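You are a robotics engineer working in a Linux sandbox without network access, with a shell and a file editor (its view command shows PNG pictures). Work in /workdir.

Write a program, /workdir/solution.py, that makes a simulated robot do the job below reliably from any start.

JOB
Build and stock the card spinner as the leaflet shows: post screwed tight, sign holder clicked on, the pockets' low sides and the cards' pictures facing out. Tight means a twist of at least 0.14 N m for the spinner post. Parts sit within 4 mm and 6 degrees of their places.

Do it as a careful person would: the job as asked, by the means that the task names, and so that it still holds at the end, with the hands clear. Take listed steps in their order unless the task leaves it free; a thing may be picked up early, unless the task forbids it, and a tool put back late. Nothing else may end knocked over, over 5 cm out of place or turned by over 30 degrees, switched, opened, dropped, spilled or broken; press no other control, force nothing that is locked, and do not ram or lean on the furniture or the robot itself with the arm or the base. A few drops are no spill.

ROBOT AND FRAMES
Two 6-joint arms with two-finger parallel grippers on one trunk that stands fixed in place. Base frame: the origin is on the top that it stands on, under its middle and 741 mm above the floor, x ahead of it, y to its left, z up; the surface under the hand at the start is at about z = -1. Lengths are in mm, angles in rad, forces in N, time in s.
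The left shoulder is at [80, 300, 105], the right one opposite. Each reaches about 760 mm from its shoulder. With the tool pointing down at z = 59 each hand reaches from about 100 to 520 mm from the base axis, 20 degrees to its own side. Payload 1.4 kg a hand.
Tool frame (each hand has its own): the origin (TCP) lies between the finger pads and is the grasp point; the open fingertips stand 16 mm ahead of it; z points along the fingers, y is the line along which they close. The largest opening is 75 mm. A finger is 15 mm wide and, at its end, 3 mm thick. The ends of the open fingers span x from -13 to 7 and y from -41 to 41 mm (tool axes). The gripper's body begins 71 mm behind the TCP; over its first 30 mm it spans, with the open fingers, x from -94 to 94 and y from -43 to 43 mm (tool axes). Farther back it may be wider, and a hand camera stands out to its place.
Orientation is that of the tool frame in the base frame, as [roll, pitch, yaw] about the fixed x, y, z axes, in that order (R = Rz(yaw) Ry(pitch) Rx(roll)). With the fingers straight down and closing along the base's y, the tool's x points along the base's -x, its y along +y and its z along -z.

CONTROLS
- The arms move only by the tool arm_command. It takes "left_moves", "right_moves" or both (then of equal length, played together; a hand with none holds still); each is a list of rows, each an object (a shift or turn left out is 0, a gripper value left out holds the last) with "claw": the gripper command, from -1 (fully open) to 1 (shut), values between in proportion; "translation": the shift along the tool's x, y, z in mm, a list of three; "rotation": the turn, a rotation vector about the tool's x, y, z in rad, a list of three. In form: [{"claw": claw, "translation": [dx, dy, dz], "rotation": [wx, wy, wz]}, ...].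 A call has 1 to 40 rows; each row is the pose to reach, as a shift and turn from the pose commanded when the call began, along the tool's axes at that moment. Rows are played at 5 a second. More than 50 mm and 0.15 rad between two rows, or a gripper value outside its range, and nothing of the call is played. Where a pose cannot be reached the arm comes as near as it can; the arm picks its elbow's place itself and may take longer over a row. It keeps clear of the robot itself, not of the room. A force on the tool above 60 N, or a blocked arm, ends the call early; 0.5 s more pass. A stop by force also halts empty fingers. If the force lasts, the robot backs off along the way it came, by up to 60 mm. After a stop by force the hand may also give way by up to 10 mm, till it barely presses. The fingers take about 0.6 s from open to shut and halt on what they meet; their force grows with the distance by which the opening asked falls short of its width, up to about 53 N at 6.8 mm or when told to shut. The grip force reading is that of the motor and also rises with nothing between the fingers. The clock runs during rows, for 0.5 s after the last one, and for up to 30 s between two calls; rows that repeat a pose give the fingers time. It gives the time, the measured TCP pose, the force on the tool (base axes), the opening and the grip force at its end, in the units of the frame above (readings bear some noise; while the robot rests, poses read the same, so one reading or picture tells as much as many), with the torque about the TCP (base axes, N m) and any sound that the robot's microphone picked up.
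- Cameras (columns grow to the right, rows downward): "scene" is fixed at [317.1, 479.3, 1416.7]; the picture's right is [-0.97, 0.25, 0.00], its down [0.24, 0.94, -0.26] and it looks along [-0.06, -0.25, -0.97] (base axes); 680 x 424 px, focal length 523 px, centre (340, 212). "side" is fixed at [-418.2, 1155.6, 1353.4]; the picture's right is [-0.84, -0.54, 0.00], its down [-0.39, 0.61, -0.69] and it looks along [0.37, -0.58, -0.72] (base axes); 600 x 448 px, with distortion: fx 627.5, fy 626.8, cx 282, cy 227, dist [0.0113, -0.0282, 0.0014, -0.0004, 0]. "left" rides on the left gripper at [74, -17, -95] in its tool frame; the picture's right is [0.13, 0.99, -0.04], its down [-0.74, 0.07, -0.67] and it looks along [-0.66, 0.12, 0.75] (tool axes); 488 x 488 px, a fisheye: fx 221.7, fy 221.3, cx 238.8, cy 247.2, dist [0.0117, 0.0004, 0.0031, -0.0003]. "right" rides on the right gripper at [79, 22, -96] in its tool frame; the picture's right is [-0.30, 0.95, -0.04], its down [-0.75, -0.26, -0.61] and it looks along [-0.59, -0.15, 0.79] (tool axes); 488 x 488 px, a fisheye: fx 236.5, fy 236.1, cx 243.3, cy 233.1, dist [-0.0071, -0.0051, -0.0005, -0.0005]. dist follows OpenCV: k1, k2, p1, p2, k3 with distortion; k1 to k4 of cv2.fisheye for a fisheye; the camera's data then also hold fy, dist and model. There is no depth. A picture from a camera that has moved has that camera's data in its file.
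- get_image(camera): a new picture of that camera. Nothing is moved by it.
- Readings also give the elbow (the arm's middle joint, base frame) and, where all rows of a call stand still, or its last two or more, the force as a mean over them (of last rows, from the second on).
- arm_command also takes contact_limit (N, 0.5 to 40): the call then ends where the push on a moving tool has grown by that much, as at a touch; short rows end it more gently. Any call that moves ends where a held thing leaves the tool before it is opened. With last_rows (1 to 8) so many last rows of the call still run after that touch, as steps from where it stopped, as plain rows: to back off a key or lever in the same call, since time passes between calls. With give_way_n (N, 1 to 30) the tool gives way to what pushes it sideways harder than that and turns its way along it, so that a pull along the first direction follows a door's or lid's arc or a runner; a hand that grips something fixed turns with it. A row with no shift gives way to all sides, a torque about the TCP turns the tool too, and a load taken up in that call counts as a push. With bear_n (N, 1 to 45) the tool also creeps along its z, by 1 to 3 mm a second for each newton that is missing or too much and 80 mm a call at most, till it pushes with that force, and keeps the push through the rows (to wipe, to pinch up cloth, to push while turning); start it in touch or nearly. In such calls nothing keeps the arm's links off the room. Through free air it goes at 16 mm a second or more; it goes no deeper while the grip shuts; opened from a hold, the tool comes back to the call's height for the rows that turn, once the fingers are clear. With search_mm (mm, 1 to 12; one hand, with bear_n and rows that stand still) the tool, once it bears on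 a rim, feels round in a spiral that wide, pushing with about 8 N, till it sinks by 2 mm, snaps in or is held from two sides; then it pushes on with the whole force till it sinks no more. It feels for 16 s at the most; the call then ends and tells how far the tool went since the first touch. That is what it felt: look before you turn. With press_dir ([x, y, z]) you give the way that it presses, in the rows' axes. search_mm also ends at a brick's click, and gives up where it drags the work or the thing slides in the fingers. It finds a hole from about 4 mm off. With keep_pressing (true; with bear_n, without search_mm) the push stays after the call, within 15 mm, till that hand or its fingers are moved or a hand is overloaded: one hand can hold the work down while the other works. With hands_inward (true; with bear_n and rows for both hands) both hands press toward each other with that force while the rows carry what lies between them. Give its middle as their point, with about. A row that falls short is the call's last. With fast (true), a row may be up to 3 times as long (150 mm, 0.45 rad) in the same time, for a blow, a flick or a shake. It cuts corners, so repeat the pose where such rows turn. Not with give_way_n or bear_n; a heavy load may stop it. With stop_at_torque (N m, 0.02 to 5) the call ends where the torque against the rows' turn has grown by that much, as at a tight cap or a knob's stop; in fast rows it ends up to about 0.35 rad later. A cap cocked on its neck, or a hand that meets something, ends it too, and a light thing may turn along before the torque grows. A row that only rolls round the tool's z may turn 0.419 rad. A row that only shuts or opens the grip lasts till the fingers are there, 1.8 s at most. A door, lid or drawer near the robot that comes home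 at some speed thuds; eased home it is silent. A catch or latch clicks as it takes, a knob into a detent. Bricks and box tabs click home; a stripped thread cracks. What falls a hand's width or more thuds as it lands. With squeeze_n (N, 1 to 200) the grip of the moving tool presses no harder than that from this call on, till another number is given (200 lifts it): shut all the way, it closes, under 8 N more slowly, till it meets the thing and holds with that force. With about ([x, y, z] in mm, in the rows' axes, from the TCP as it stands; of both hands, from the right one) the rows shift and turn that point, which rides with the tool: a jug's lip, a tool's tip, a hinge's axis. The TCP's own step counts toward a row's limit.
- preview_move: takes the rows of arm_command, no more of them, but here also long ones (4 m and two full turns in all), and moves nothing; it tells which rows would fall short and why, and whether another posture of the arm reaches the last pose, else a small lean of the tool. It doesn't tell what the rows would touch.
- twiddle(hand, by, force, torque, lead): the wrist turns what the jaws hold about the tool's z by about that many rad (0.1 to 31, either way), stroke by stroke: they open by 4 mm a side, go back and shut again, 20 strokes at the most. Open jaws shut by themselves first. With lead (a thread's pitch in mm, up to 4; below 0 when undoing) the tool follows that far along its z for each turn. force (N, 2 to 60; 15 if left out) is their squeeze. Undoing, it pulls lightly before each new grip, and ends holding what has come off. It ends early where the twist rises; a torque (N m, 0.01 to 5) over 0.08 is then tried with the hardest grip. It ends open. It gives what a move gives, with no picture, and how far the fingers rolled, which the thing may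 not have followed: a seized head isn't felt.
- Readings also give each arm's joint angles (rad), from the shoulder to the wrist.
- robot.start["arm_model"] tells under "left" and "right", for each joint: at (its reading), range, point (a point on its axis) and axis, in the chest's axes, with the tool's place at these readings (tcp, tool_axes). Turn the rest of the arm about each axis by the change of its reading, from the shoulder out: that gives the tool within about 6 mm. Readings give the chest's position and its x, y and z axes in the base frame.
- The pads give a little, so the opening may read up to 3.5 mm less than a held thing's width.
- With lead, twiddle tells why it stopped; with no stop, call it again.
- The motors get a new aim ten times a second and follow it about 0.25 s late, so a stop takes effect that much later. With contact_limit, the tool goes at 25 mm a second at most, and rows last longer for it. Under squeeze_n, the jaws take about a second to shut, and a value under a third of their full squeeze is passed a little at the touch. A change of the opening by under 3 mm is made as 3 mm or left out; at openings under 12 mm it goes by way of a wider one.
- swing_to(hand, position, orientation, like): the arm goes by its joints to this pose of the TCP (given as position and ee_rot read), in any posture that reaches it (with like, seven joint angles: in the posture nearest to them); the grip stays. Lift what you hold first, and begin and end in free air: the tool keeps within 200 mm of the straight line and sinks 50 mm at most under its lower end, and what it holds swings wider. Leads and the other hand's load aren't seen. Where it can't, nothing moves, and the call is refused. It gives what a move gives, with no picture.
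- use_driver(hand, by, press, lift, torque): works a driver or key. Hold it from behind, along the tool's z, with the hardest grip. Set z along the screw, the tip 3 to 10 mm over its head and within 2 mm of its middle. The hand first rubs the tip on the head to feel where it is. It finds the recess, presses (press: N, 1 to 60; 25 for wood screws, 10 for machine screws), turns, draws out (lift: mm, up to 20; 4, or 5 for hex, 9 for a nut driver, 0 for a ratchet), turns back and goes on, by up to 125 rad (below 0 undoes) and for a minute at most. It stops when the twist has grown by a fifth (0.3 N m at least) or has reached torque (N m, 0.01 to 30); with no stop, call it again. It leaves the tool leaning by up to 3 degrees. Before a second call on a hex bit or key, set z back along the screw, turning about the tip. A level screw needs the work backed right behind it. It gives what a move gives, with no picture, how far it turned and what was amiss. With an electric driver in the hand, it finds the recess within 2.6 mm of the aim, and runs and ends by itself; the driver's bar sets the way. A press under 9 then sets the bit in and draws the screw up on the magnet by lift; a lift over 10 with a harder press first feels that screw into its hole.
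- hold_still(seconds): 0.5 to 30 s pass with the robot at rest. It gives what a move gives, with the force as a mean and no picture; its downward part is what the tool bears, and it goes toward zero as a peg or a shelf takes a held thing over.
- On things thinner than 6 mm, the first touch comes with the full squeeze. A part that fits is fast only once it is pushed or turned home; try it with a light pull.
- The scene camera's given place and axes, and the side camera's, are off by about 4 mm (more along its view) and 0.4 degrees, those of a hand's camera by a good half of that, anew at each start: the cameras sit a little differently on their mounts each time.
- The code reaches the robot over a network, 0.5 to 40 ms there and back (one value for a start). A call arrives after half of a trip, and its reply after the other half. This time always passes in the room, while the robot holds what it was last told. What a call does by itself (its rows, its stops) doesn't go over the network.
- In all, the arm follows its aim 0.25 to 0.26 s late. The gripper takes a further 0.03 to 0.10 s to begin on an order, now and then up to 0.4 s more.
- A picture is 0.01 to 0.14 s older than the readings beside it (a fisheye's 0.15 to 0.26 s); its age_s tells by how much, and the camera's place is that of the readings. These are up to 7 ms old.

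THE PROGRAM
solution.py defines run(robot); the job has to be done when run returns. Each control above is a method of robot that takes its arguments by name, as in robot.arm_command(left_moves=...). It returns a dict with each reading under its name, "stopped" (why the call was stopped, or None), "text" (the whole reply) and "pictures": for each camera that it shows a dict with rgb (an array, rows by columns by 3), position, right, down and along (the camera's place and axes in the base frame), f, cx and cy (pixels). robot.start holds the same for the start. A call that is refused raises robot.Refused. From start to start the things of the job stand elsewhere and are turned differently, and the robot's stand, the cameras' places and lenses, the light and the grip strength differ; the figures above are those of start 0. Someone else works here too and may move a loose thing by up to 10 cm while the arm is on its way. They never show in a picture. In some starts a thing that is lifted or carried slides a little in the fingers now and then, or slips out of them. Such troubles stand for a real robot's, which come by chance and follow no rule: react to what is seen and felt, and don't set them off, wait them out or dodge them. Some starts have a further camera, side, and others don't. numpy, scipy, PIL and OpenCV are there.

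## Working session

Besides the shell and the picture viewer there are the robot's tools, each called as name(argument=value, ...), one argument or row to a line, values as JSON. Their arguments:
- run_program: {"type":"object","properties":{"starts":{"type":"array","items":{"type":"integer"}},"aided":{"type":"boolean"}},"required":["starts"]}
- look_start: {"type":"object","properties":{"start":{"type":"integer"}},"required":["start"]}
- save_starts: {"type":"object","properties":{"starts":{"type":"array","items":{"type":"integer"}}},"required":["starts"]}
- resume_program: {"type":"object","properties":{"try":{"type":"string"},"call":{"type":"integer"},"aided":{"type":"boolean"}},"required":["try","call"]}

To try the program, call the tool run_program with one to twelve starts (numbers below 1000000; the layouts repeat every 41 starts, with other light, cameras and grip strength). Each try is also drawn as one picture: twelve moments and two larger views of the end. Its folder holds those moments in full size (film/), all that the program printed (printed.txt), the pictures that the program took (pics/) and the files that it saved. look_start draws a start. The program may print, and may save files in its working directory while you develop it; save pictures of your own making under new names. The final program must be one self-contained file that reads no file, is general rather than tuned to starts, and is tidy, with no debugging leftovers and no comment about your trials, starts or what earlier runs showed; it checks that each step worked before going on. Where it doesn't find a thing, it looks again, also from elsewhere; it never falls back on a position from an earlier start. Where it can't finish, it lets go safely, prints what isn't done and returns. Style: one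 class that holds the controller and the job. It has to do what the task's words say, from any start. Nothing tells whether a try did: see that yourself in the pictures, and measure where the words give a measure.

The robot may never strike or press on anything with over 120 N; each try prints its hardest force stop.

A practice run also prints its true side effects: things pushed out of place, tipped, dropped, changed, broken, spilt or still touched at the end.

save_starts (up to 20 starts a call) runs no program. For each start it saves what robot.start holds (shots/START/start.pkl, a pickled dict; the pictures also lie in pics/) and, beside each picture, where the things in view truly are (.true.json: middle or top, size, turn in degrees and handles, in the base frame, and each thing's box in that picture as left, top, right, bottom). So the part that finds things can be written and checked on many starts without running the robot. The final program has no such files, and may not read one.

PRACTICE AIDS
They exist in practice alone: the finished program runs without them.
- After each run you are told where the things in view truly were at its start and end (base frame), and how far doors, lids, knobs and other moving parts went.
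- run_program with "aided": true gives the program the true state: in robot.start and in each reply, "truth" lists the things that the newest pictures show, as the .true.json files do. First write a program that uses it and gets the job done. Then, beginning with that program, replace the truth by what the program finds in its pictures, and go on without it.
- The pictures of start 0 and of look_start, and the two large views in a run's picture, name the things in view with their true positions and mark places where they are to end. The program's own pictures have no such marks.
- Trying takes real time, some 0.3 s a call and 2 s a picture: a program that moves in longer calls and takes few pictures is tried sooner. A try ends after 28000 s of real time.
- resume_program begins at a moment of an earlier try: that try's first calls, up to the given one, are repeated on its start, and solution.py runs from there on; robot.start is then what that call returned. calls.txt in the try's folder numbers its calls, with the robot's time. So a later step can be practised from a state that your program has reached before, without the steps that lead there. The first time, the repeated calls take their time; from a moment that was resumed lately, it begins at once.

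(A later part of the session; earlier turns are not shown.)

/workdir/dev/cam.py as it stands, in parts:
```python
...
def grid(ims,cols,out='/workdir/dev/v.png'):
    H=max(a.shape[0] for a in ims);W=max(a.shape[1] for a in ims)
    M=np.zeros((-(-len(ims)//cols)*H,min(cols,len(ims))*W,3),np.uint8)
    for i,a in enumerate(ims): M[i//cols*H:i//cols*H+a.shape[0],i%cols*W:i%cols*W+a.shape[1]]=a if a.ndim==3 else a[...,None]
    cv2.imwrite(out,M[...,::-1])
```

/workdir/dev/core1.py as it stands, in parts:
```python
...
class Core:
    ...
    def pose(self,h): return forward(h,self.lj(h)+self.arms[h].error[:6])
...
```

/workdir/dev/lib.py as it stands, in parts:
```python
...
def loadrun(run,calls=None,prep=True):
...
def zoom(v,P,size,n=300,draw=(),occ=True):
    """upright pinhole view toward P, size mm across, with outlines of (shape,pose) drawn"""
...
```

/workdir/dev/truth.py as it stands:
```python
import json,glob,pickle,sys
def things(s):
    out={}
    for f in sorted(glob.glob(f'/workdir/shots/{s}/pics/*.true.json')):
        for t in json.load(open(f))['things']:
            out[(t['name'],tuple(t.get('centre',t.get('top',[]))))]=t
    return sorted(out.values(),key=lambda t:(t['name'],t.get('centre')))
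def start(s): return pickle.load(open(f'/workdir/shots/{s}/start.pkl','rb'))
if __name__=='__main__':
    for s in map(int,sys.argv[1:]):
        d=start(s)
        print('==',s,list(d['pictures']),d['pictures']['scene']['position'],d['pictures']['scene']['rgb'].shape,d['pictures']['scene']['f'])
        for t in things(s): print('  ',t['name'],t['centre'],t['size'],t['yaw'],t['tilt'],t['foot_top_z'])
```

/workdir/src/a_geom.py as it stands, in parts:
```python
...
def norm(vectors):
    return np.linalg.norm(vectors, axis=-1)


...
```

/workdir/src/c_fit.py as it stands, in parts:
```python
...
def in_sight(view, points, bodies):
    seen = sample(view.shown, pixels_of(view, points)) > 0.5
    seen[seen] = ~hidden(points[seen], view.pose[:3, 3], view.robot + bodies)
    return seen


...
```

```bash
cd /workdir && dev/tt 031_start165 "seek holder|world holder|fit [0-9]+ holder" 130; for r in 186 192; do sed -n '/^MOVE holder/,/^MOVE sign/p' runs/031_start$r/trace.txt | grep -E "PECK|HOME|click_on|DONE|^fit [0-9]+ holder .* share \[[0-9.]+\]" | sed -E 's/ t [0-9.]+//; s/click_on<make_fast//; s/Tz.*gap/gap/; s/ +/ /g' | tr -d '[]' | cut -c1-120; done
```

```text
seek holder array508.4 287.78 -6.65 0 0.56 0.45
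 world holder 508.4 287.8 -6.6 0 err -2.6 -1.2 -2.3 tilt 0.0/0
fit 156 holder 1105 share 0. 0 d 0. 0. 0. 0. 0. 0. err -2.6 -1.2 -2.3 tilt 0.0/0
fit 151 holder 1030 share 0.39 68 d  1.5 0.4 0.1 -0. 0. 0.  err -0.3 -2.4 -1.9 tilt 0.0/0
fit 152 holder 1040, 1042 share 0.4 105 d -0.7 -0.1 0.6 -0. 1.4 0.  err -0.4 -2.9 -1.8 tilt 1.5/0
fit 154 holder 1049, 1051 share 0.44 108 d -0.9 -1.1 0.7 -0. -0.3 0.  err -3.4 -3.4 -1.  tilt 0.4/8
PECK holder np.float64(0.1), np.float64(0.6)  0.1 -0.5 7.1 aim 1.48 mouth 7.48
PECK holder np.float64(0.5), np.float64(-0.1) 1. 0.4 7.9 aim 1.48 mouth 7.48
PECK holder np.float64(-0.4), np.float64(-0.1) -0.9 0.1 1.5 aim 1.48 mouth 7.48
HOME -0.1 -0.1 1.  2.42
 1075 r 2 364.5 -73.6 191.1 lag -1.5 -1.4 2.4 F 1 0 8 gap 24.2 57.3
 1076 r 2 364.6 -74.6 190.  lag -2.2 -1.3 1.3 F -2 -1 8 gap 24.2 57.9
 1077 r 2 363.9 -75.4 188.7 lag -3. -2.1 -0.1 F -1 -2 12 gap 24.2 58.0
 1078 r 2 363.6 -75.9 188.1 lag -3.3 -2.6 -0.7 F  0 1 15 gap 24.2 58.2
 1079 r 2 362.9 -76.2 184.1 lag -3.7 -3.3 -4.7 F  1 2 16 gap 24.2 57.8
 1080 r 2 362.5 -76.5 180.8 lag -4. -3.7 -8.  F  1 2 19 gap 24.2 58.3
 1081 r 2 362.1 -76.6 180.3 lag -4.4 -3.8 -8.5 F  0 1 22 gap 24.2 57.2
 1082 r 2 362.1 -77.2 179.6 lag -4.6 -4.2 -9.3 F  0 1 23 gap 24.2 57.7
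 1083 r 2 366.8 -73.3 193.7 lag  0.1 -0.1 5.  F -4 -2 6 gap 24.2 58.0 stops so far: 1 stopped in row 2 (right hand): the
 1084 r aim_afresh<click_on 0 365.5 -73.4 193.9 lag -1.2 -0.4 0.2 F -2 -1 2 gap 24.2 57.7 stops so far: 1
 1085 r 1 365.3 -73.4 193.8 lag -1.2 -0.5 0.1 F -2 -1 2 gap 24.2 58.5 stops so far: 1
fit 156 holder 1091, 1093 share 0.45 134 d -0.1 -0. -0. -0.3 0.7 -0.  err -2.9 -2.6 -2.3 tilt 0.8/0
DONE holder 0.45 134 0.44 -0.1 -0. -0. -0.3 0.7 -0.  err -3. -2.6 -2.2 tilt 0.0/0 set()
HOME  0.4 -1.4 -0.5 2.5
 1104 r 2 365.1 -73.3 190.7 lag  0. -1. 0.4 F 1 1 7 gap 24.4 58.2 stops so far: 1
 1105 r 2 364.4 -73.4 189.8 lag -0.4 -1.5 -0.5 F 0 0 9 gap 24.4 58.3 stops so far: 1
 1106 r 2 363.7 -74.3 188.4 lag -1.3 -2.2 -1.9 F  0 0 11 gap 24.4 57.8 stops so far: 1
 1107 r 2 363.6 -74.7 186.6 lag -1.4 -2.6 -3.7 F  0 1 13 gap 24.4 58.2 heard: snap stops so far: 1
 1108 r 6 365.6 -72.2 190.8 lag  0.8 -0.3 0.6 F  0 -1 0 gap 24.4 57.9 stops so far: 1
fit 158 holder 1114, 1116 share 0.42 134 d -0.3 0. -0.1 0.1 0.3 -0.  err -5.3 -3.4 -1.4 tilt 0.4/0
DONE holder 0.42 134 0.41 -0.3 0. -0.1 0.1 0.3 -0.  err -5.1 -3.5 -1.3 tilt 0.0/0 {'snap'}
fit 140 holder 1056 share 0.45 69 d  1.7 -0.6 0.1 0. 0. 0.  err -1.7 -5.2 -2.  tilt 0.0/0
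fit 141 holder 1070, 1072 share 0.42 102 d  0.5 -0. -0.4 -0. -0.7 0.  err -4.3 -4.6 -0.8 tilt 1.0/0
fit 143 holder 1081, 1083 share 0.4 96 d  0.3 0.2 -0.5 -0. 1.6 0.  err -4.2 -4.9 1.2 tilt 2.2/7
fit 145 holder 1087, 1089 share 0.39 103 d -1.1 -0.1 1.4 -0. 0.2 0.  err -3. -4.7 -2.3 tilt 0.7/2
PECK holder np.float64(0.0), np.float64(0.7) -0.3 0.7 9.6 aim 4.7 mouth 7.7
PECK holder np.float64(0.8), np.float64(0.7) 1.1 0.9 3.  aim -1.3 mouth 7.7
PECK holder np.float64(-0.6), np.float64(0.5) -0.6 0.6 10.1 aim 4.7 mouth 7.7
fit 147 holder 1115, 1117 share 0.43 90 d  0.7 0.9 -0.8 -0. 0.3 0.  err -4.2 -3.5 0.3 tilt 0.2/12
fit 149 holder 1122, 1124 share 0.39 92 d  0.1 -0.3 0.1 0. 0.4 -0.  err -4. -4.5 0.2 tilt 0.9/13
fit 151 holder 1129, 1131 share 0.42 103 d -0.5 -0.1 0.5 -0. -0.3 0.  err -4.2 -4.6 -2.6 tilt 0.3/3
PECK holder np.float64(-0.3), np.float64(-0.4) -0.1 1. 2.9 aim -1.3 mouth 7.7
PECK holder np.float64(-1.5), np.float64(0.6) -0.6 0.2 3.3 aim -1.3 mouth 7.7
PECK holder np.float64(1.0), np.float64(-1.4) 1.5 0.9 3.3 aim -1.3 mouth 7.7
fit 153 holder 1161, 1163 share 0.48 98 d  0.3 0.2 -0.5 0. 0.1 -0.  err -5.1 -4.4 0.1 tilt 0.2/4
fit 155 holder 1168, 1170 share 0.46 98 d  0.1 -0. 0.1 0. 0.8 -0.  err -4.8 -4.2 -0.6 tilt 1.2/4
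PECK holder np.float64(-0.1), np.float64(0.5) -0.2 0.2 2.5 aim -1.3 mouth 7.7
HOME -0.8 0.1 1.9 2.41
 1180 r 2 373.6 -44.8 191.1 lag 0.6 0. 2.2 F 0 2 8 gap 25.2 56.1
 1181 r 2 373.8 -45.2 190.4 lag -0.1 0.7 1.4 F -1 -1 9 gap 25.2 56.3
 1182 r 2 373.3 -45.4 189.6 lag -0.5 0.3 0.6 F -1 -1 12 gap 25.2 55.7
 1183 r 2 372.1 -46.2 188.5 lag -1.3 -0.9 -0.6 F -2 0 14 gap 25.2 55.7
 1184 r 2 372.1 -46.2 187.7 lag -1.5 -0.7 -1.5 F -2 0 16 gap 25.2 56.3
 1185 r 2 371.4 -47. 185.1 lag -2.2 -1.5 -4.2 F  0 0 20 gap 25.2 56.3
 1186 r 2 371.7 -47.1 181.2 lag -2.2 -1.2 -8.3 F -1 -1 21 gap 25.2 55.8
 1187 r 2 371. -47.3 180.1 lag -2.7 -1.6 -9.5 F  0 0 24 gap 25.2 55.7
 1188 r 2 371.1 -47.1 179.3 lag  -2.3 -1.7 -10.3 F -1 1 26 gap 25.2 56.0
 1189 r 2 370.7 -47.5 179.  lag  -3.1 -1.6 -10.6 F  0 2 30 gap 25.2 56.0
 1190 r 2 370.5 -47. 177.3 lag  -3.7 -0.6 -12.4 F -2 -1 28 gap 25.2 55.8 heard: snap
 1191 r 13 374. -44.6 191.2 lag 0.3 1. 2.2 F -3 -2 0 gap 25.2 56.2
fit 157 holder 1197, 1199 share 0.44 137 d -0.4 -0. 0. 0. 0.7 0.  err -3.9 -3.6 -1.4 tilt 0.7/0
DONE holder 0.44 137 0.47 -0.4 -0. 0. 0. 0.7 0.  err -3.7 -3.7 -1.5 tilt 0.0/0 {'snap'}
```

save_starts(
  starts=[198,153,165,201,202,203,205,206,207,208,209,210,211,212,213,214,215,216,217,218],
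)

```text
shots/198: start.pkl, pics/000_scene.true.json, pics/000_right.true.json, pics/000_left.true.json, pics/000_side.true.json
shots/153: start.pkl, pics/000_scene.true.json, pics/000_right.true.json, pics/000_left.true.json, pics/000_side.true.json
shots/165: start.pkl, pics/000_scene.true.json, pics/000_right.true.json, pics/000_left.true.json, pics/000_side.true.json
shots/201: start.pkl, pics/000_scene.true.json, pics/000_right.true.json, pics/000_left.true.json, pics/000_side.true.json
shots/202: start.pkl, pics/000_scene.true.json, pics/000_right.true.json, pics/000_left.true.json, pics/000_side.true.json
shots/203: start.pkl, pics/000_scene.true.json, pics/000_right.true.json, pics/000_left.true.json, pics/000_side.true.json
shots/205: start.pkl, pics/000_scene.true.json, pics/000_right.true.json, pics/000_left.true.json, pics/000_side.true.json
shots/206: start.pkl, pics/000_scene.true.json, pics/000_right.true.json, pics/000_left.true.json, pics/000_side.true.json
shots/207: start.pkl, pics/000_scene.true.json, pics/000_right.true.json, pics/000_left.true.json, pics/000_side.true.json
shots/208: start.pkl, pics/000_scene.true.json, pics/000_right.true.json, pics/000_left.true.json, pics/000_side.true.json
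shots/209: start.pkl, pics/000_scene.true.json, pics/000_right.true.json, pics/000_left.true.json, pics/000_side.true.json
shots/210: start.pkl, pics/000_scene.true.json, pics/000_right.true.json, pics/000_left.true.json, pics/000_side.true.json
shots/211: start.pkl, pics/000_scene.true.json, pics/000_right.true.json, pics/000_left.true.json, pics/000_side.true.json
shots/212: start.pkl, pics/000_scene.true.json, pics/000_right.true.json, pics/000_left.true.json, pics/000_side.true.json
shots/213: start.pkl, pics/000_scene.true.json, pics/000_right.true.json, pics/000_left.true.json, pics/000_side.true.json
shots/214: start.pkl, pics/000_scene.true.json, pics/000_right.true.json, pics/000_left.true.json, pics/000_side.true.json
shots/215: start.pkl, pics/000_scene.true.json, pics/000_right.true.json, pics/000_left.true.json, pics/000_side.true.json
shots/216: start.pkl, pics/000_scene.true.json, pics/000_right.true.json, pics/000_left.true.json, pics/000_side.true.json
shots/217: start.pkl, pics/000_scene.true.json, pics/000_right.true.json, pics/000_left.true.json, pics/000_side.true.json
shots/218: start.pkl, pics/000_scene.true.json, pics/000_right.true.json, pics/000_left.true.json, pics/000_side.true.json
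```

```bash
cd /workdir/dev && cat > t25.py <<'E'
import sys,numpy as np
from truth import things
N=('spinner foot','thrust bearing','spinner turntable','spinner post','sign holder','oval sign','turntable board','pocket rack')
for s in map(int,sys.argv[1:]):
    A={t['name']:t for t in things(s)};B={t['name']:t for t in things(s%41)};o=[]
    for n in N:
        if n in A and n in B:
            d=np.subtract(A[n]['centre'],B[n]['centre'])
            if np.hypot(*d[:2])>3 or A[n]['tilt']>1: o.append('%s %s tilt %s'%(n.split()[-1],d.astype(int),A[n]['tilt']))
    P=[t for t in things(s) if t['name'] in('card pocket','sleeved greeting')]
    Q=[t for t in things(s%41) if t['name'] in('card pocket','sleeved greeting')]
    if len(Q)==10: o+=['%s@%s'%(t['name'],t['centre']) for t in P if min(np.hypot(*np.subtract(t['centre'],u['centre'])[:2]) for u in Q)>9]
    print(s,*o,end=' | ')
E
python3 t25.py 198 153 165 201 202 203 $(seq 205 218)
```

```text
198 bearing [0 0 0] tilt 18 | 153 turntable [0 0 0] tilt 5 | 165 | 201 | 202 | 203 | 205 | 206 | 207 | 208 | 209 | 210 | 211 | 212 | 213 | 214 | 215 | 216 | 217 | 218 | 
```

```bash
cd /workdir/dev && cat > t25.py <<'E'
import sys,numpy as np
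from truth import things
N=('thrust bearing','spinner turntable','spinner post','sign holder','oval sign')
for s in range(41):
    T=things(s);A={t['name']:t for t in T};c=[t for t in T if t['name']=='sleeved greeting'][0];size=max(c['size'])/119.5;fl=c['centre'][2]-size*76.7;o=[]
    for n,h in zip(N,(5,19,57.7,14.6,31.5)):
        if n not in A: o.append(n.split()[-1]+'?');continue
        z=A[n]['centre'][2]-size*h-fl
        if z<6 or z>11 or A[n]['tilt']>1: o.append('%s z%.0f t%s'%(n.split()[-1],z,A[n]['tilt']))
    o+=['%s t%s'%(t['name'],t['tilt']) for t in T if t['name'] in('card pocket','sleeved greeting') and t['tilt']>5]
    if o: print(s,*o,end=' | ')
E
python3 t25.py; rm -f v.png; cat t17.py | head -20; python3 -c "
from lib import *
d=loadrun('031_start198');P=np.array([437,270,0.]);V=sorted(d['views'],key=lambda v:norm(v.pose[:3,3]-P));V=[v for v in V if in_sight(v,P[None],[])[0]][:4]
ims=[zoom(v,P,130,250) for v in V]
d=loadrun('031_start192',calls=(1115,1117));P=np.array([377,-42,178.]);ims+=[zoom(v,P,80,250) for v in d['views']]
grid(ims,6)"
```

```text
1 holder z-1 t0 | 30 turntable z9 t5 | 33 holder z-1 t0 | 34 bearing z4 t18 | from lib import *
def show(run,items,n=300,cols=3):
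    ims=[]
    for r,c,P,s in items:
        d=loadrun(r or run,calls=(c,c));v=d['by'][c]
        if isinstance(P,str): P=[t['centre'] for t in v.truth if P in t['name']][0]
        elif P is None: P=v.tool[:3,3]
        ims.append(zoom(v,P,s,n))
    grid(ims,cols)
if __name__=='__main__':
    show('028_start131',[(0,157,'bearing',90),(0,159,'bearing',90),(0,179,[270,550,20],260)])
```

View /workdir/dev/v.png

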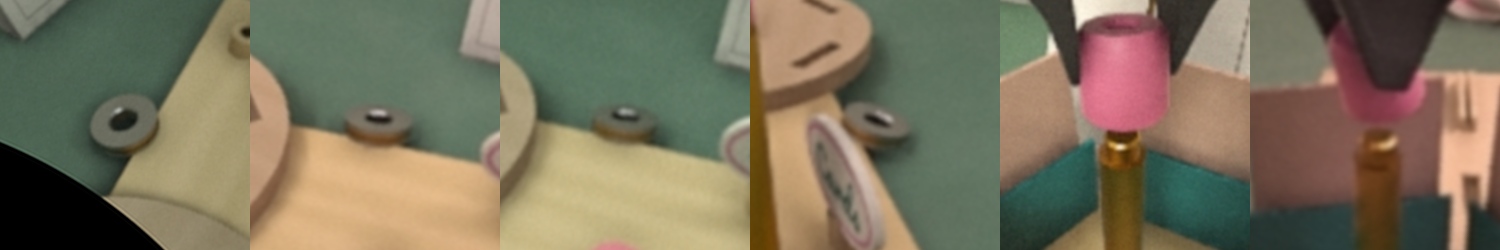

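```bash
cd /workdir && wc -l src/*.py && cat src/q_job.py src/r_steps.py src/x_run.py
```

```text
   281 src/a_geom.py
   193 src/b_shape.py
   205 src/c_fit.py
   102 src/d_parts.py
   203 src/n_ctrl.py
   312 src/o_plan.py
   175 src/p_hand.py
   217 src/q_job.py
   179 src/r_steps.py
    10 src/x_run.py
    63 src/y_dev.py
  1940 total

    # ------------------------------------------------------------------------ handling a part

    def root(self, thing):
        return self.root(thing.on) if thing.on else thing

    def as_one(self, thing):
        """The shape, in a thing's frame, of all that it is joined to, and the other bodies."""
        parts = self.stack(self.root(thing))
        return joined([(part.kind.shape, inverse(thing.pose) @ part.pose) for part in parts]), self.bodies(*parts)

    def refit_stack(self, root, views):
        """Measures where the rack or the spinner stands, and how the turntable is turned, in the
        view that shows it best. Tells whether it is still there."""
        turning = self.turntable.on is root
        base = self.turntable if turning else root
        shape, bodies = self.as_one(base)
        found = [fit([view], shape, base.pose @ turn(2, angle * DEG), [2, 2, 0.3, 0, 0, 0.01 + 0.04 * turning, 0], bodies)
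                 for view in views for angle in (range(-32, 33, 8) if turning else [0])]
        shares = np.array([f.share for f in found]).reshape(len(views), -1).max(1)  #D
        found = max(found, key=lambda each: each.share * max(each.count - 70, 0) ** 0.3
                    * (1 - 0.2 * norm(difference(each.pose, base.pose)[3:])))
        plog('stack', [v.call for v in views], shares, found.share, found.count, 'moved', (difference(found.pose, base.pose) * [1, 1, 1, 57, 57, 57])[[0, 1, 2, 5]].round(1), dev_err(base.kind, found.pose))  #D
        if found.count > 80 and found.share > 0.3:
            self.relocate(root, shift(*difference(found.pose, base.pose)[:3]) @ root.pose)
            self.relocate(base, found.pose)
            return True
        return False

    def refit(self, thing, views):
        """Measures a standing thing afresh; tells whether it is still there."""
        if self.root(thing) is self.foot:
            return self.refit_stack(self.foot, views)
        flat, leaning = len(thing.kind.yaws) > 1, thing.kind.name == "card"
        found = self.measure(thing, views, [1.2, 1.2, 0.5, 0, 0.03 * leaning, 0.015 * flat, 0])
        if found.share > 0.2:
            self.relocate(thing, found.pose)
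        return found.share > 0.2

    def holds(self, hand, kind):
        """Whether the fingers are as far apart as a kind of part is thick."""
        return max(kind.thickness - 4, 1) < self.arms[hand].gap < kind.thickness + 2.5

    def check_hold(self, hand, kind):
        if not self.holds(hand, kind):
            raise RuntimeError(f"the {kind.name} is not between the fingers")

    def take_hold(self, hand, thing, grip):
        """Grips a thing, after a last look at it."""
        arm, kind = self.arms[hand], thing.kind
        clear = inverse(thing.pose) @ self.way_out(hand, kind, thing.pose, grip, [thing])[1]
        if not self.travel(hand, self.motors(hand, thing.pose @ clear), kind.opening):
            raise RuntimeError(f"there is no way to the {kind.name}")
        if not self.refit(thing, [self.look(hand)]):
            raise RuntimeError(f"the {kind.name} is no longer where it was")
        self.settle(hand, thing.pose @ clear, PAD * UP, 1.5)
        self.glide(hand, [shift(z=4) @ thing.pose @ grip])
        self.settle(hand, thing.pose @ grip, PAD * UP, 0.8)
        self.move_fingers(hand, 0, kind.squeeze)
        self.check_hold(hand, kind)
        slip = to_vector(inverse(self.tool(hand)) @ thing.pose @ grip)
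        arm.held, arm.in_hand = thing, to_pose(slip * [1, 0, 1, 0, 1, 0]) @ inverse(grip)

    def lift(self, hand):
        """Lifts a thing that has just been gripped out of its seat."""
        arm, thing = self.arms[hand], self.arms[hand].held
        thing.on, arm.load = None, thing.kind.weight
        self.glide(hand, [shift(z=thing.kind.rise) @ thing.pose @ inverse(arm.in_hand)], 30)
        self.check_hold(hand, thing.kind)

    def anchor(self, seat, views):
        """Makes views agree on where a seat is, and takes its place as the first of them shows it."""
        root, eye = self.root(seat.on), views[0].pose
        if not self.refit_stack(root, views):
            raise RuntimeError(f"the {root.kind.name} is no longer where it was")
        mouth, (shape, bodies) = seat.on.pose @ seat.pose @ shift(z=seat.depth), self.as_one(seat.on)
        sway = 0.6 + (mouth[2, 3] - root.pose[2, 3] > 150)
        for view, (spread, within) in itertools.product(views, ((2.0, np.inf), (sway, 65))):
            seen = fit([view], shape, seat.on.pose, [spread] * 3 + [0] * 4, bodies, mouth, within)
            plog('  anchor', view.hand, seen.share, seen.count, difference(seat.on.pose, seen.pose)[:3].round(1))  #D
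            view.pose = shift(*difference(seat.on.pose, seen.pose)[:3]) @ view.pose
        back = eye @ inverse(views[0].pose)
        self.relocate(root, back @ root.pose)
        for view in views:
            view.pose = back @ view.pose
        plog('stack own', dev_err(seat.on.kind, seat.on.pose), 'anchor')  #D

    def sight_in(self, hand, seat, hands):
        """Measures the pose of a held thing against its seat, by the cameras of some hands. It may
        have slid and turned in the fingers."""
        arm = self.arms[hand]
        thing, views = arm.held, [self.look(each) for each in hands]
        self.check_hold(hand, thing.kind)
        thing.pose, pads = self.tool(hand) @ arm.in_hand, self.tool(hand) @ shift(z=PAD)
        self.anchor(seat, views)
        if seat.on.kind.name == "pocket":
            seat.on.pose = self.measure(seat.on, views, [0.5, 0.5, 0, 0, 0, 0.015, 0]).pose
        spread = [1.5, 1.0, 1.5, 0.006, 0.025, 0.006 + 0.03 * (thing is self.turntable), 0]
        found = self.measure(thing, views, spread, pivot=pads)
        slides = [shift(z=-drop) @ pads @ turn(1, angle * DEG) @ inverse(pads) @ thing.pose
                  for drop in range(-5, 21, 5) for angle in range(-16, 17, 8)]
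        slid = self.measure(thing, views, spread, slides, pads)
        found = slid if slid.share > 1.08 * found.share else found
        if found.share < 0.2:
            raise RuntimeError(f"the {thing.kind.name} cannot be made out in the fingers")
        thing.pose, arm.in_hand = found.pose, inverse(self.tool(hand)) @ found.pose

    def seen_from(self, goal, hand):
        """Where a held thing is, in the frame of its goal."""
        return (inverse(goal) @ self.tool(hand) @ self.arms[hand].in_hand)[:3, 3]

    def line_up(self, hand, seat, hands):
        """Brings a held thing just over the mouth of its seat."""
        arm = self.arms[hand]
        hover = seat.pose @ shift(arm.held.kind.stand_off, 0, seat.depth + HOVER)
        for _ in range(3):
            self.sight_in(hand, seat, hands)
            miss = difference(arm.held.pose, seat.on.pose @ hover)
            if norm(miss * [1, 1, 0.3, 30, 30, 30]) < 1.2:
                break
            self.settle(hand, seat.on.pose @ hover @ inverse(arm.in_hand), arm.in_hand[:3, 3], 0.6)

    def enter(self, hand, goal, depth):
        """Lowers a held thing in short steps into the mouth of a seat, which begins a depth over
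        the goal. Tells whether it got in, and did not come down on the rim."""
        arm, aim = self.arms[hand], depth + HOVER
        mouth = depth - self.size * (STUD - SPINDLE) * arm.held.kind.on_spindle
        grip, inside = inverse(arm.in_hand), max(mouth - 5, mouth / 2 - 1.2)
        self.glide(hand, [goal @ shift(z=aim + 3) @ grip], 30)
        for aim in np.arange(aim, inside - 7, -3):
            self.glide(hand, [goal @ shift(z=aim) @ grip], 20)
            x, y, height = self.seen_from(goal, hand)
            if height - aim > 4.5 or height < inside - 2:
                break
            if aim >= mouth:
                arm.bias = np.clip(arm.bias - 0.5 * goal[:3, :3] @ [x, y, 0], -8, 8)
                DEV.miss = [round(x, 1), round(y, 1)]  #D
        if height > inside:
            self.play(hand, [arm.aim], press=2 - arm.load)
        plog('PECK', arm.held.kind.name, DEV.miss, self.seen_from(goal, hand).round(1), 'aim', aim, 'mouth', mouth); DEV.miss = []  #D
        return self.seen_from(goal, hand)[2] < inside

    def slide_home(self, hand, goal):
        """Pushes a thing that is in the mouth of its seat down to its goal; tells whether it got there.
        On the spindle it is held loosely, and rocked where it jams."""
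        arm = self.arms[hand]
        height, press, on_spindle = self.seen_from(goal, hand)[2], -arm.load, arm.held.kind.on_spindle
        loosely = {"squeeze_n": 4 + 2 * arm.load} if on_spindle else {}
        while press < 9:
            self.glide(hand, [goal @ shift(z=max(height - 7, -2)) @ inverse(arm.in_hand)], 20, press=press, **loosely)
            before, height = height, self.seen_from(goal, hand)[2]
            if height < 2.5 and press > 2:
                break
            if on_spindle and before - height < 2 and height > 4 and press > 0:
                rocks = [turn(2, yaw) @ turn(1, 5 * DEG) @ turn(2, -yaw) for yaw in np.arange(7) * np.pi / 3]
                tools = [goal @ shift(z=height - 1) @ rock @ inverse(arm.in_hand) for rock in rocks + [np.eye(4)]]
                self.glide(hand, tools, squeeze_n=arm.held.kind.squeeze)
                plog('ROCK', height, self.seen_from(goal, hand))  #D
            press += 2.5 * (before - height < 2 or height < 2.5)
        plog('HOME', self.seen_from(goal, hand).round(1), press)  #D
        return height < 3 + 2 * (arm.held is self.holder)

    def insert(self, hand, seat):
        """Carries a held thing to its seat and puts it in, with the other hand watching."""
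        arm, thing = self.arms[hand], self.arms[hand].held
        above = seat.on.pose @ seat.pose @ shift(thing.kind.stand_off, 0, self.headroom(seat))
        if not self.travel(hand, self.motors(hand, above @ inverse(arm.in_hand))):
            raise RuntimeError(f"there is no way for the {thing.kind.name}")
        self.check_hold(hand, thing.kind)
        thing.pose = self.tool(hand) @ arm.in_hand
        if not seat.depth:
            self.settle(hand, shift(z=-6) @ above @ inverse(arm.in_hand), arm.in_hand[:3, 3], 1.5)
            self.slide_home(hand, seat.on.pose @ seat.pose)
            return
        half = min(thing.kind.shape.corners[:, 1].max(), 44) * (thing.kind.name in ("pocket", "card"))
        mouth = apply(seat.on.pose @ seat.pose, [(8, y, seat.depth + 2) for y in (-half, 0, half)])
        eye = (self.tool(hand) @ arm.mount)[:3, 3]
        watching = self.aim_camera(OTHER[hand], mouth, 180, self.bodies(), [eye], 0.4)
        for places in SEARCH - [thing.kind.stand_off / 5, 0]:
            self.line_up(hand, seat, (hand, OTHER[hand])[:1 + watching])
            for x, y in places:
                goal = seat.on.pose @ seat.pose @ shift(x, y)
                if self.enter(hand, goal, seat.depth) and (self.slide_home(hand, goal) or thing.kind.on_spindle):
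                    return
                self.check_hold(hand, thing.kind)
            self.glide(hand, [above @ inverse(arm.in_hand)])
        raise RuntimeError(f"the {thing.kind.name} does not go in")

    def let_go(self, hand):
        """Opens the fingers and draws them clear of the thing that they held."""
        arm = self.arms[hand]
        thing, arm.held, arm.load = arm.held, None, 0.0
        self.play(hand, [arm.aim])
        self.play(hand, [(arm.aim + 2 * arm.joints) / 3])    # so that the hand does not spring when it opens
        pose = self.tool(hand) @ arm.in_hand
        self.move_fingers(hand, thing.kind.opening)
        self.glide(hand, [self.way_out(hand, thing.kind, pose, inverse(arm.in_hand), [thing, thing.on])[1]])

    def is_seated(self, hand, thing, seat):
        """Whether a thing that was let go is all the way down in its seat. If it stands higher, its
        pose is set right; if it is not there at all, that is an error."""
        views = [self.look(each) for each in (hand, OTHER[hand])]
        if seat.depth:
            self.anchor(seat, views)
        spread, leans = [1.5, 1.5, 2, 0.02, 0.02, 0.02, 0], (0, 3, 6) if thing.kind.name == "card" else [0]
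        found = self.measure(thing, views, spread, [thing.pose @ turn(1, angle * DEG) for angle in leans])
        raised = self.measure(thing, views, spread, [thing.pose @ shift(z=height) @ turn(1, angle * DEG)
                                                     for height in np.arange(5, seat.depth + 6, 5) for angle in leans])
        found = raised if raised.share > 1.15 * found.share and raised.count > 0.7 * found.count else found
        height = found.pose[2, 3] - thing.pose[2, 3]
        plog('DONE', thing.kind.name, found.share, found.count, raised.share, (to_vector(inverse(thing.pose) @ found.pose) * [1, 1, 1, 57, 57, 57]).round(1), dev_err(thing.kind, thing.pose), self.heard)  #D
        if found.share < 0.2:
            thing.on = None
            raise RuntimeError(f"the {thing.kind.name} is not in its seat")
        if height > 4:
            thing.pose = found.pose
        return height <= 4

    # ------------------------------------------------------------------------ the job's steps

    def arc(self, hand, grip):
        """The longest clockwise run of grips, around the post's axis, that a hand can go through."""
        grips = [turn(2, angle * DEG) @ grip for angle in range(0, -360, -6)]
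        axis = shift(*self.post.pose[:3, 3])
        free = [self.strain(hand, axis @ each, self.post.kind.opening, [self.post]) < 4 for each in grips]
        runs = itertools.groupby(zip(free * 2, grips * 2), key=lambda pair: pair[0])
        run = max(([each for _, each in pairs] for reached, pairs in runs if reached), key=len, default=[])
        return run[max(0, len(run) // 2 - 15):][:31]

    def screw_on(self, hand):
        """Turns the held post on its stud, stroke by stroke, till the twist shows that it is tight.
        Where the foot turns along before that, the hand presses it down harder. Tells whether it got tight."""
        arm, post, press, strokes, heights = self.arms[hand], self.post, 4.0, [], []
        seated, arc = post.pose[2, 3], self.arc(hand, shift(z=THREAD / 2) @ inverse(arm.in_hand))
        first = int(np.argmin([norm(difference(grip, self.tool(hand))[3:]) for grip in arc]))
        for _ in range(450 // len(arc)):
            tools = [shift(*post.pose[:3, 3]) @ grip for grip in arc]
            aims = [self.motors(hand, shift(*arm.bias) @ tool) for tool in tools]
            friction = np.median(strokes[1:], 0) if strokes[1:] else np.full(len(arc), np.inf)
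            twists, firm = np.zeros(len(arc)), 0
            for end in range(first // 3 * 3 + 3, len(arc), 3):
                self.play(hand, aims[max(first, end - 2):end + 1], press=press)
                twists[end] = self.reply[hand + "_torque"][2]
                firm = firm + 1 if twists[end] - friction[end] > TIGHT else 0
                if firm == 2:
                    break
            strokes.append(twists)
            plog('TWIST', press, twists[3::3])  #D
            self.play(hand, [arm.aim], press=0)
            self.move_fingers(hand, post.kind.opening)
            before, views = self.turntable.pose, [self.look(each) for each in HANDS]
            self.refit_stack(self.foot, views)
            heights.append(self.measure(post, views, [0.5, 0.5, 3, 0, 0, 0, 0]).pose[2, 3] - seated)
            plog('STANDING', heights[-1], heights[0] - heights[-1], tr('post'), tr('foot'))  #D
            if firm == 2 and heights[-1] < max(heights[0], 0.8 * THREAD) - 0.4 * THREAD:
                return True
            if norm(difference(self.turntable.pose, before)[3:]) > 0.15:
                press = min(press + 6, 16)
            self.play(hand, aims[end::-1], press=0)
            self.settle(hand, shift(*post.pose[:3, 3]) @ arc[0], PAD * UP, 1.6)
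            self.move_fingers(hand, 0)
            first = 0
        return False

    def click_on(self, hand):
        """Presses the held holder down, harder and harder; tells whether it was heard to snap on."""
        arm = self.arms[hand]
        for press in range(6, 40, 3):
            if self.heard & CLICKS or not self.play(hand, [arm.aim], press=press):
                break
        plog('PRESS', press, self.seen_from(self.holder.pose, hand), self.heard)  #D
        self.play(hand, [arm.aim], press=0)
        return bool(self.heard & CLICKS)

    def make_fast(self, hand):
        """Screws or clicks a held part on, if it has to be; tells whether it is fast."""
        thing = self.arms[hand].held
        if thing is self.post and thing.on is self.foot:
            return self.screw_on(hand)
        return thing.on is not self.post or self.click_on(hand)

    def spin(self, angle):
        """Turns the turntable toward an angle, by a pocket or a card on it."""
        hand, part, grip, steps = self.plan_spin(angle)
        plog('SPIN', hand, part.kind.name, angle / DEG, steps[-1] / DEG)  #D
        self.take_hold(hand, part, grip)
        grip = inverse(self.turntable.pose) @ self.tool(hand)
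        tools = [self.turntable.pose @ turn(2, step) @ grip for step in steps[-1] * eased(1.5 * len(steps))]
        self.play(hand, [self.motors(hand, shift(*self.arms[hand].bias) @ tool) for tool in tools], press=1.5)
        self.relocate(self.turntable, self.turntable.pose @ turn(2, steps[-1]))
        self.let_go(hand)
        self.refit_stack(self.foot, [self.look(hand)])

    def carry_out(self, move):
        """Takes a part to a seat, makes it fast, and checks that it sits there."""
        hand, thing, seat, fast = move.hand, move.thing, move.seat, False
        plog('MOVE', thing.kind.name, hand, move.cost, 'to', seat.on.kind.name, 'pitch', round(np.arctan2(-move.grip[2, 0], -move.grip[2, 2]) / DEG), apply(move.grip, PAD * UP).round(), 'call', DEV.calls, 't', self.reply['time_s'])  #D
        if not self.arms[hand].held:
            self.take_hold(hand, thing, move.grip)
            self.lift(hand)
        self.heard.clear()
        self.insert(hand, seat)
        for attempt in range(3):
            if attempt:
                self.take_hold(hand, thing, inverse(self.arms[hand].in_hand))
                self.slide_home(hand, seat.on.pose @ seat.pose)
            thing.pose, thing.on = seat.on.pose @ seat.pose, seat.on
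            if thing is self.post and seat.on is self.foot:
                thing.pose = thing.pose @ shift(z=-self.size * THREAD)
            fast = fast or self.make_fast(hand)
            self.let_go(hand)
            if self.is_seated(hand, thing, seat) and fast:
                thing.home = self.root(thing) is self.foot
                break
        if not seat.depth:
            thing.on = None
        if seat.on.kind.name == "pocket":
            thing.kind = self.kinds["stocked card"]

    def recover(self, thing):
        """After a mishap, takes the arms clear and finds the spinner and a part afresh."""
        for hand, arm in self.arms.items():
            if arm.held and arm.held.on:
                self.let_go(hand)
            elif not (arm.held and self.holds(hand, arm.held.kind)):
                arm.held, arm.load = None, 0.0
                self.move_fingers(hand, min(arm.gap + 14, OPEN))
        self.park_both()
        self.find_again(self.foot)
        if self.root(thing) is not self.foot and not any(arm.held for arm in self.arms.values()):
            self.find_again(self.root(thing))

    def mount(self, parts):
        """Puts all the parts of one kind on the spinner."""
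        mishaps = 0
        while waiting := [part for part in parts if self.root(part) is not self.foot]:
            move = self.next_move(waiting)
            if move.cost == np.inf:
                raise RuntimeError(f"no hand can take the {waiting[0].kind.name} to its place")
            try:
                if move.spin:
                    self.spin(move.spin)
                else:
                    self.carry_out(move)
            except RuntimeError as mishap:
                plog('MISHAP', mishap, 'call', DEV.calls); dev_state(self, 'mishap%d' % DEV.calls)  #D
                mishaps += 1
                if mishaps > MISHAPS:
                    raise
                print(f"Looking again: {mishap}.")
                self.recover(move.thing)
            self.park_both()
            DEV.n += 1; dev_state(self, '%s%d' % (parts[0].kind.name.split()[-1], len(waiting)) + 's' * bool(move.spin))  #D

    def park_both(self):
        for hand in HANDS * 2:
            if not self.arms[hand].held:
                self.park(hand)

    def steps(self):
        """The leaflet's steps, each with its parts."""
        return {"the bearing on the foot": [self.bearing], "the turntable on the bearing": [self.turntable],
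                "the post screwed tight": [self.post], "the pockets in their slots": self.pockets,
                "the cards in the pockets": self.cards, "the holder clicked on": [self.holder],
                "the sign in its holder": [self.sign]}

    def give_up(self):
        """Sets down what a hand still holds, and takes the arms clear."""
        for hand, arm in self.arms.items():
            if arm.held and not arm.held.on and self.holds(hand, arm.held.kind):
                move = self.plan_held(hand, [])
                with contextlib.suppress(RuntimeError):
                    if move.cost < np.inf:
                        self.insert(hand, move.seat)
                pose = self.tool(hand) @ arm.in_hand
                with contextlib.suppress(RuntimeError):
                    self.slide_home(hand, shift(z=self.floor - pose[2, 3]) @ pose)    # till it rests on something
            if arm.held:
                self.let_go(hand)
        self.park_both()

    def build(self):
        """Goes through the steps, and tells what is not done at the end."""
        try:
            self.park_both()
            for parts in self.steps().values():
                self.mount(parts)
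                if not all(part.home for part in parts):
                    raise RuntimeError("a part does not go home")
        except (RuntimeError, self.robot.Refused) as trouble:
            plog(traceback.format_exc()); dev_state(self, 'fail')  #D
            print(f"Stopping: {trouble}.")
            with contextlib.suppress(RuntimeError, self.robot.Refused):
                self.give_up()
        undone = [step for step, parts in self.steps().items() if not all(part.home for part in parts)]
        print(f"Not done: {', '.join(undone)}." if undone else "The spinner is built and stocked.")


def run(robot):
    job = SpinnerJob(robot)
    try:
        job.survey()
    except (RuntimeError, robot.Refused) as trouble:
        print(f"Nothing is done: {trouble}.")
        return
    job.build()
```

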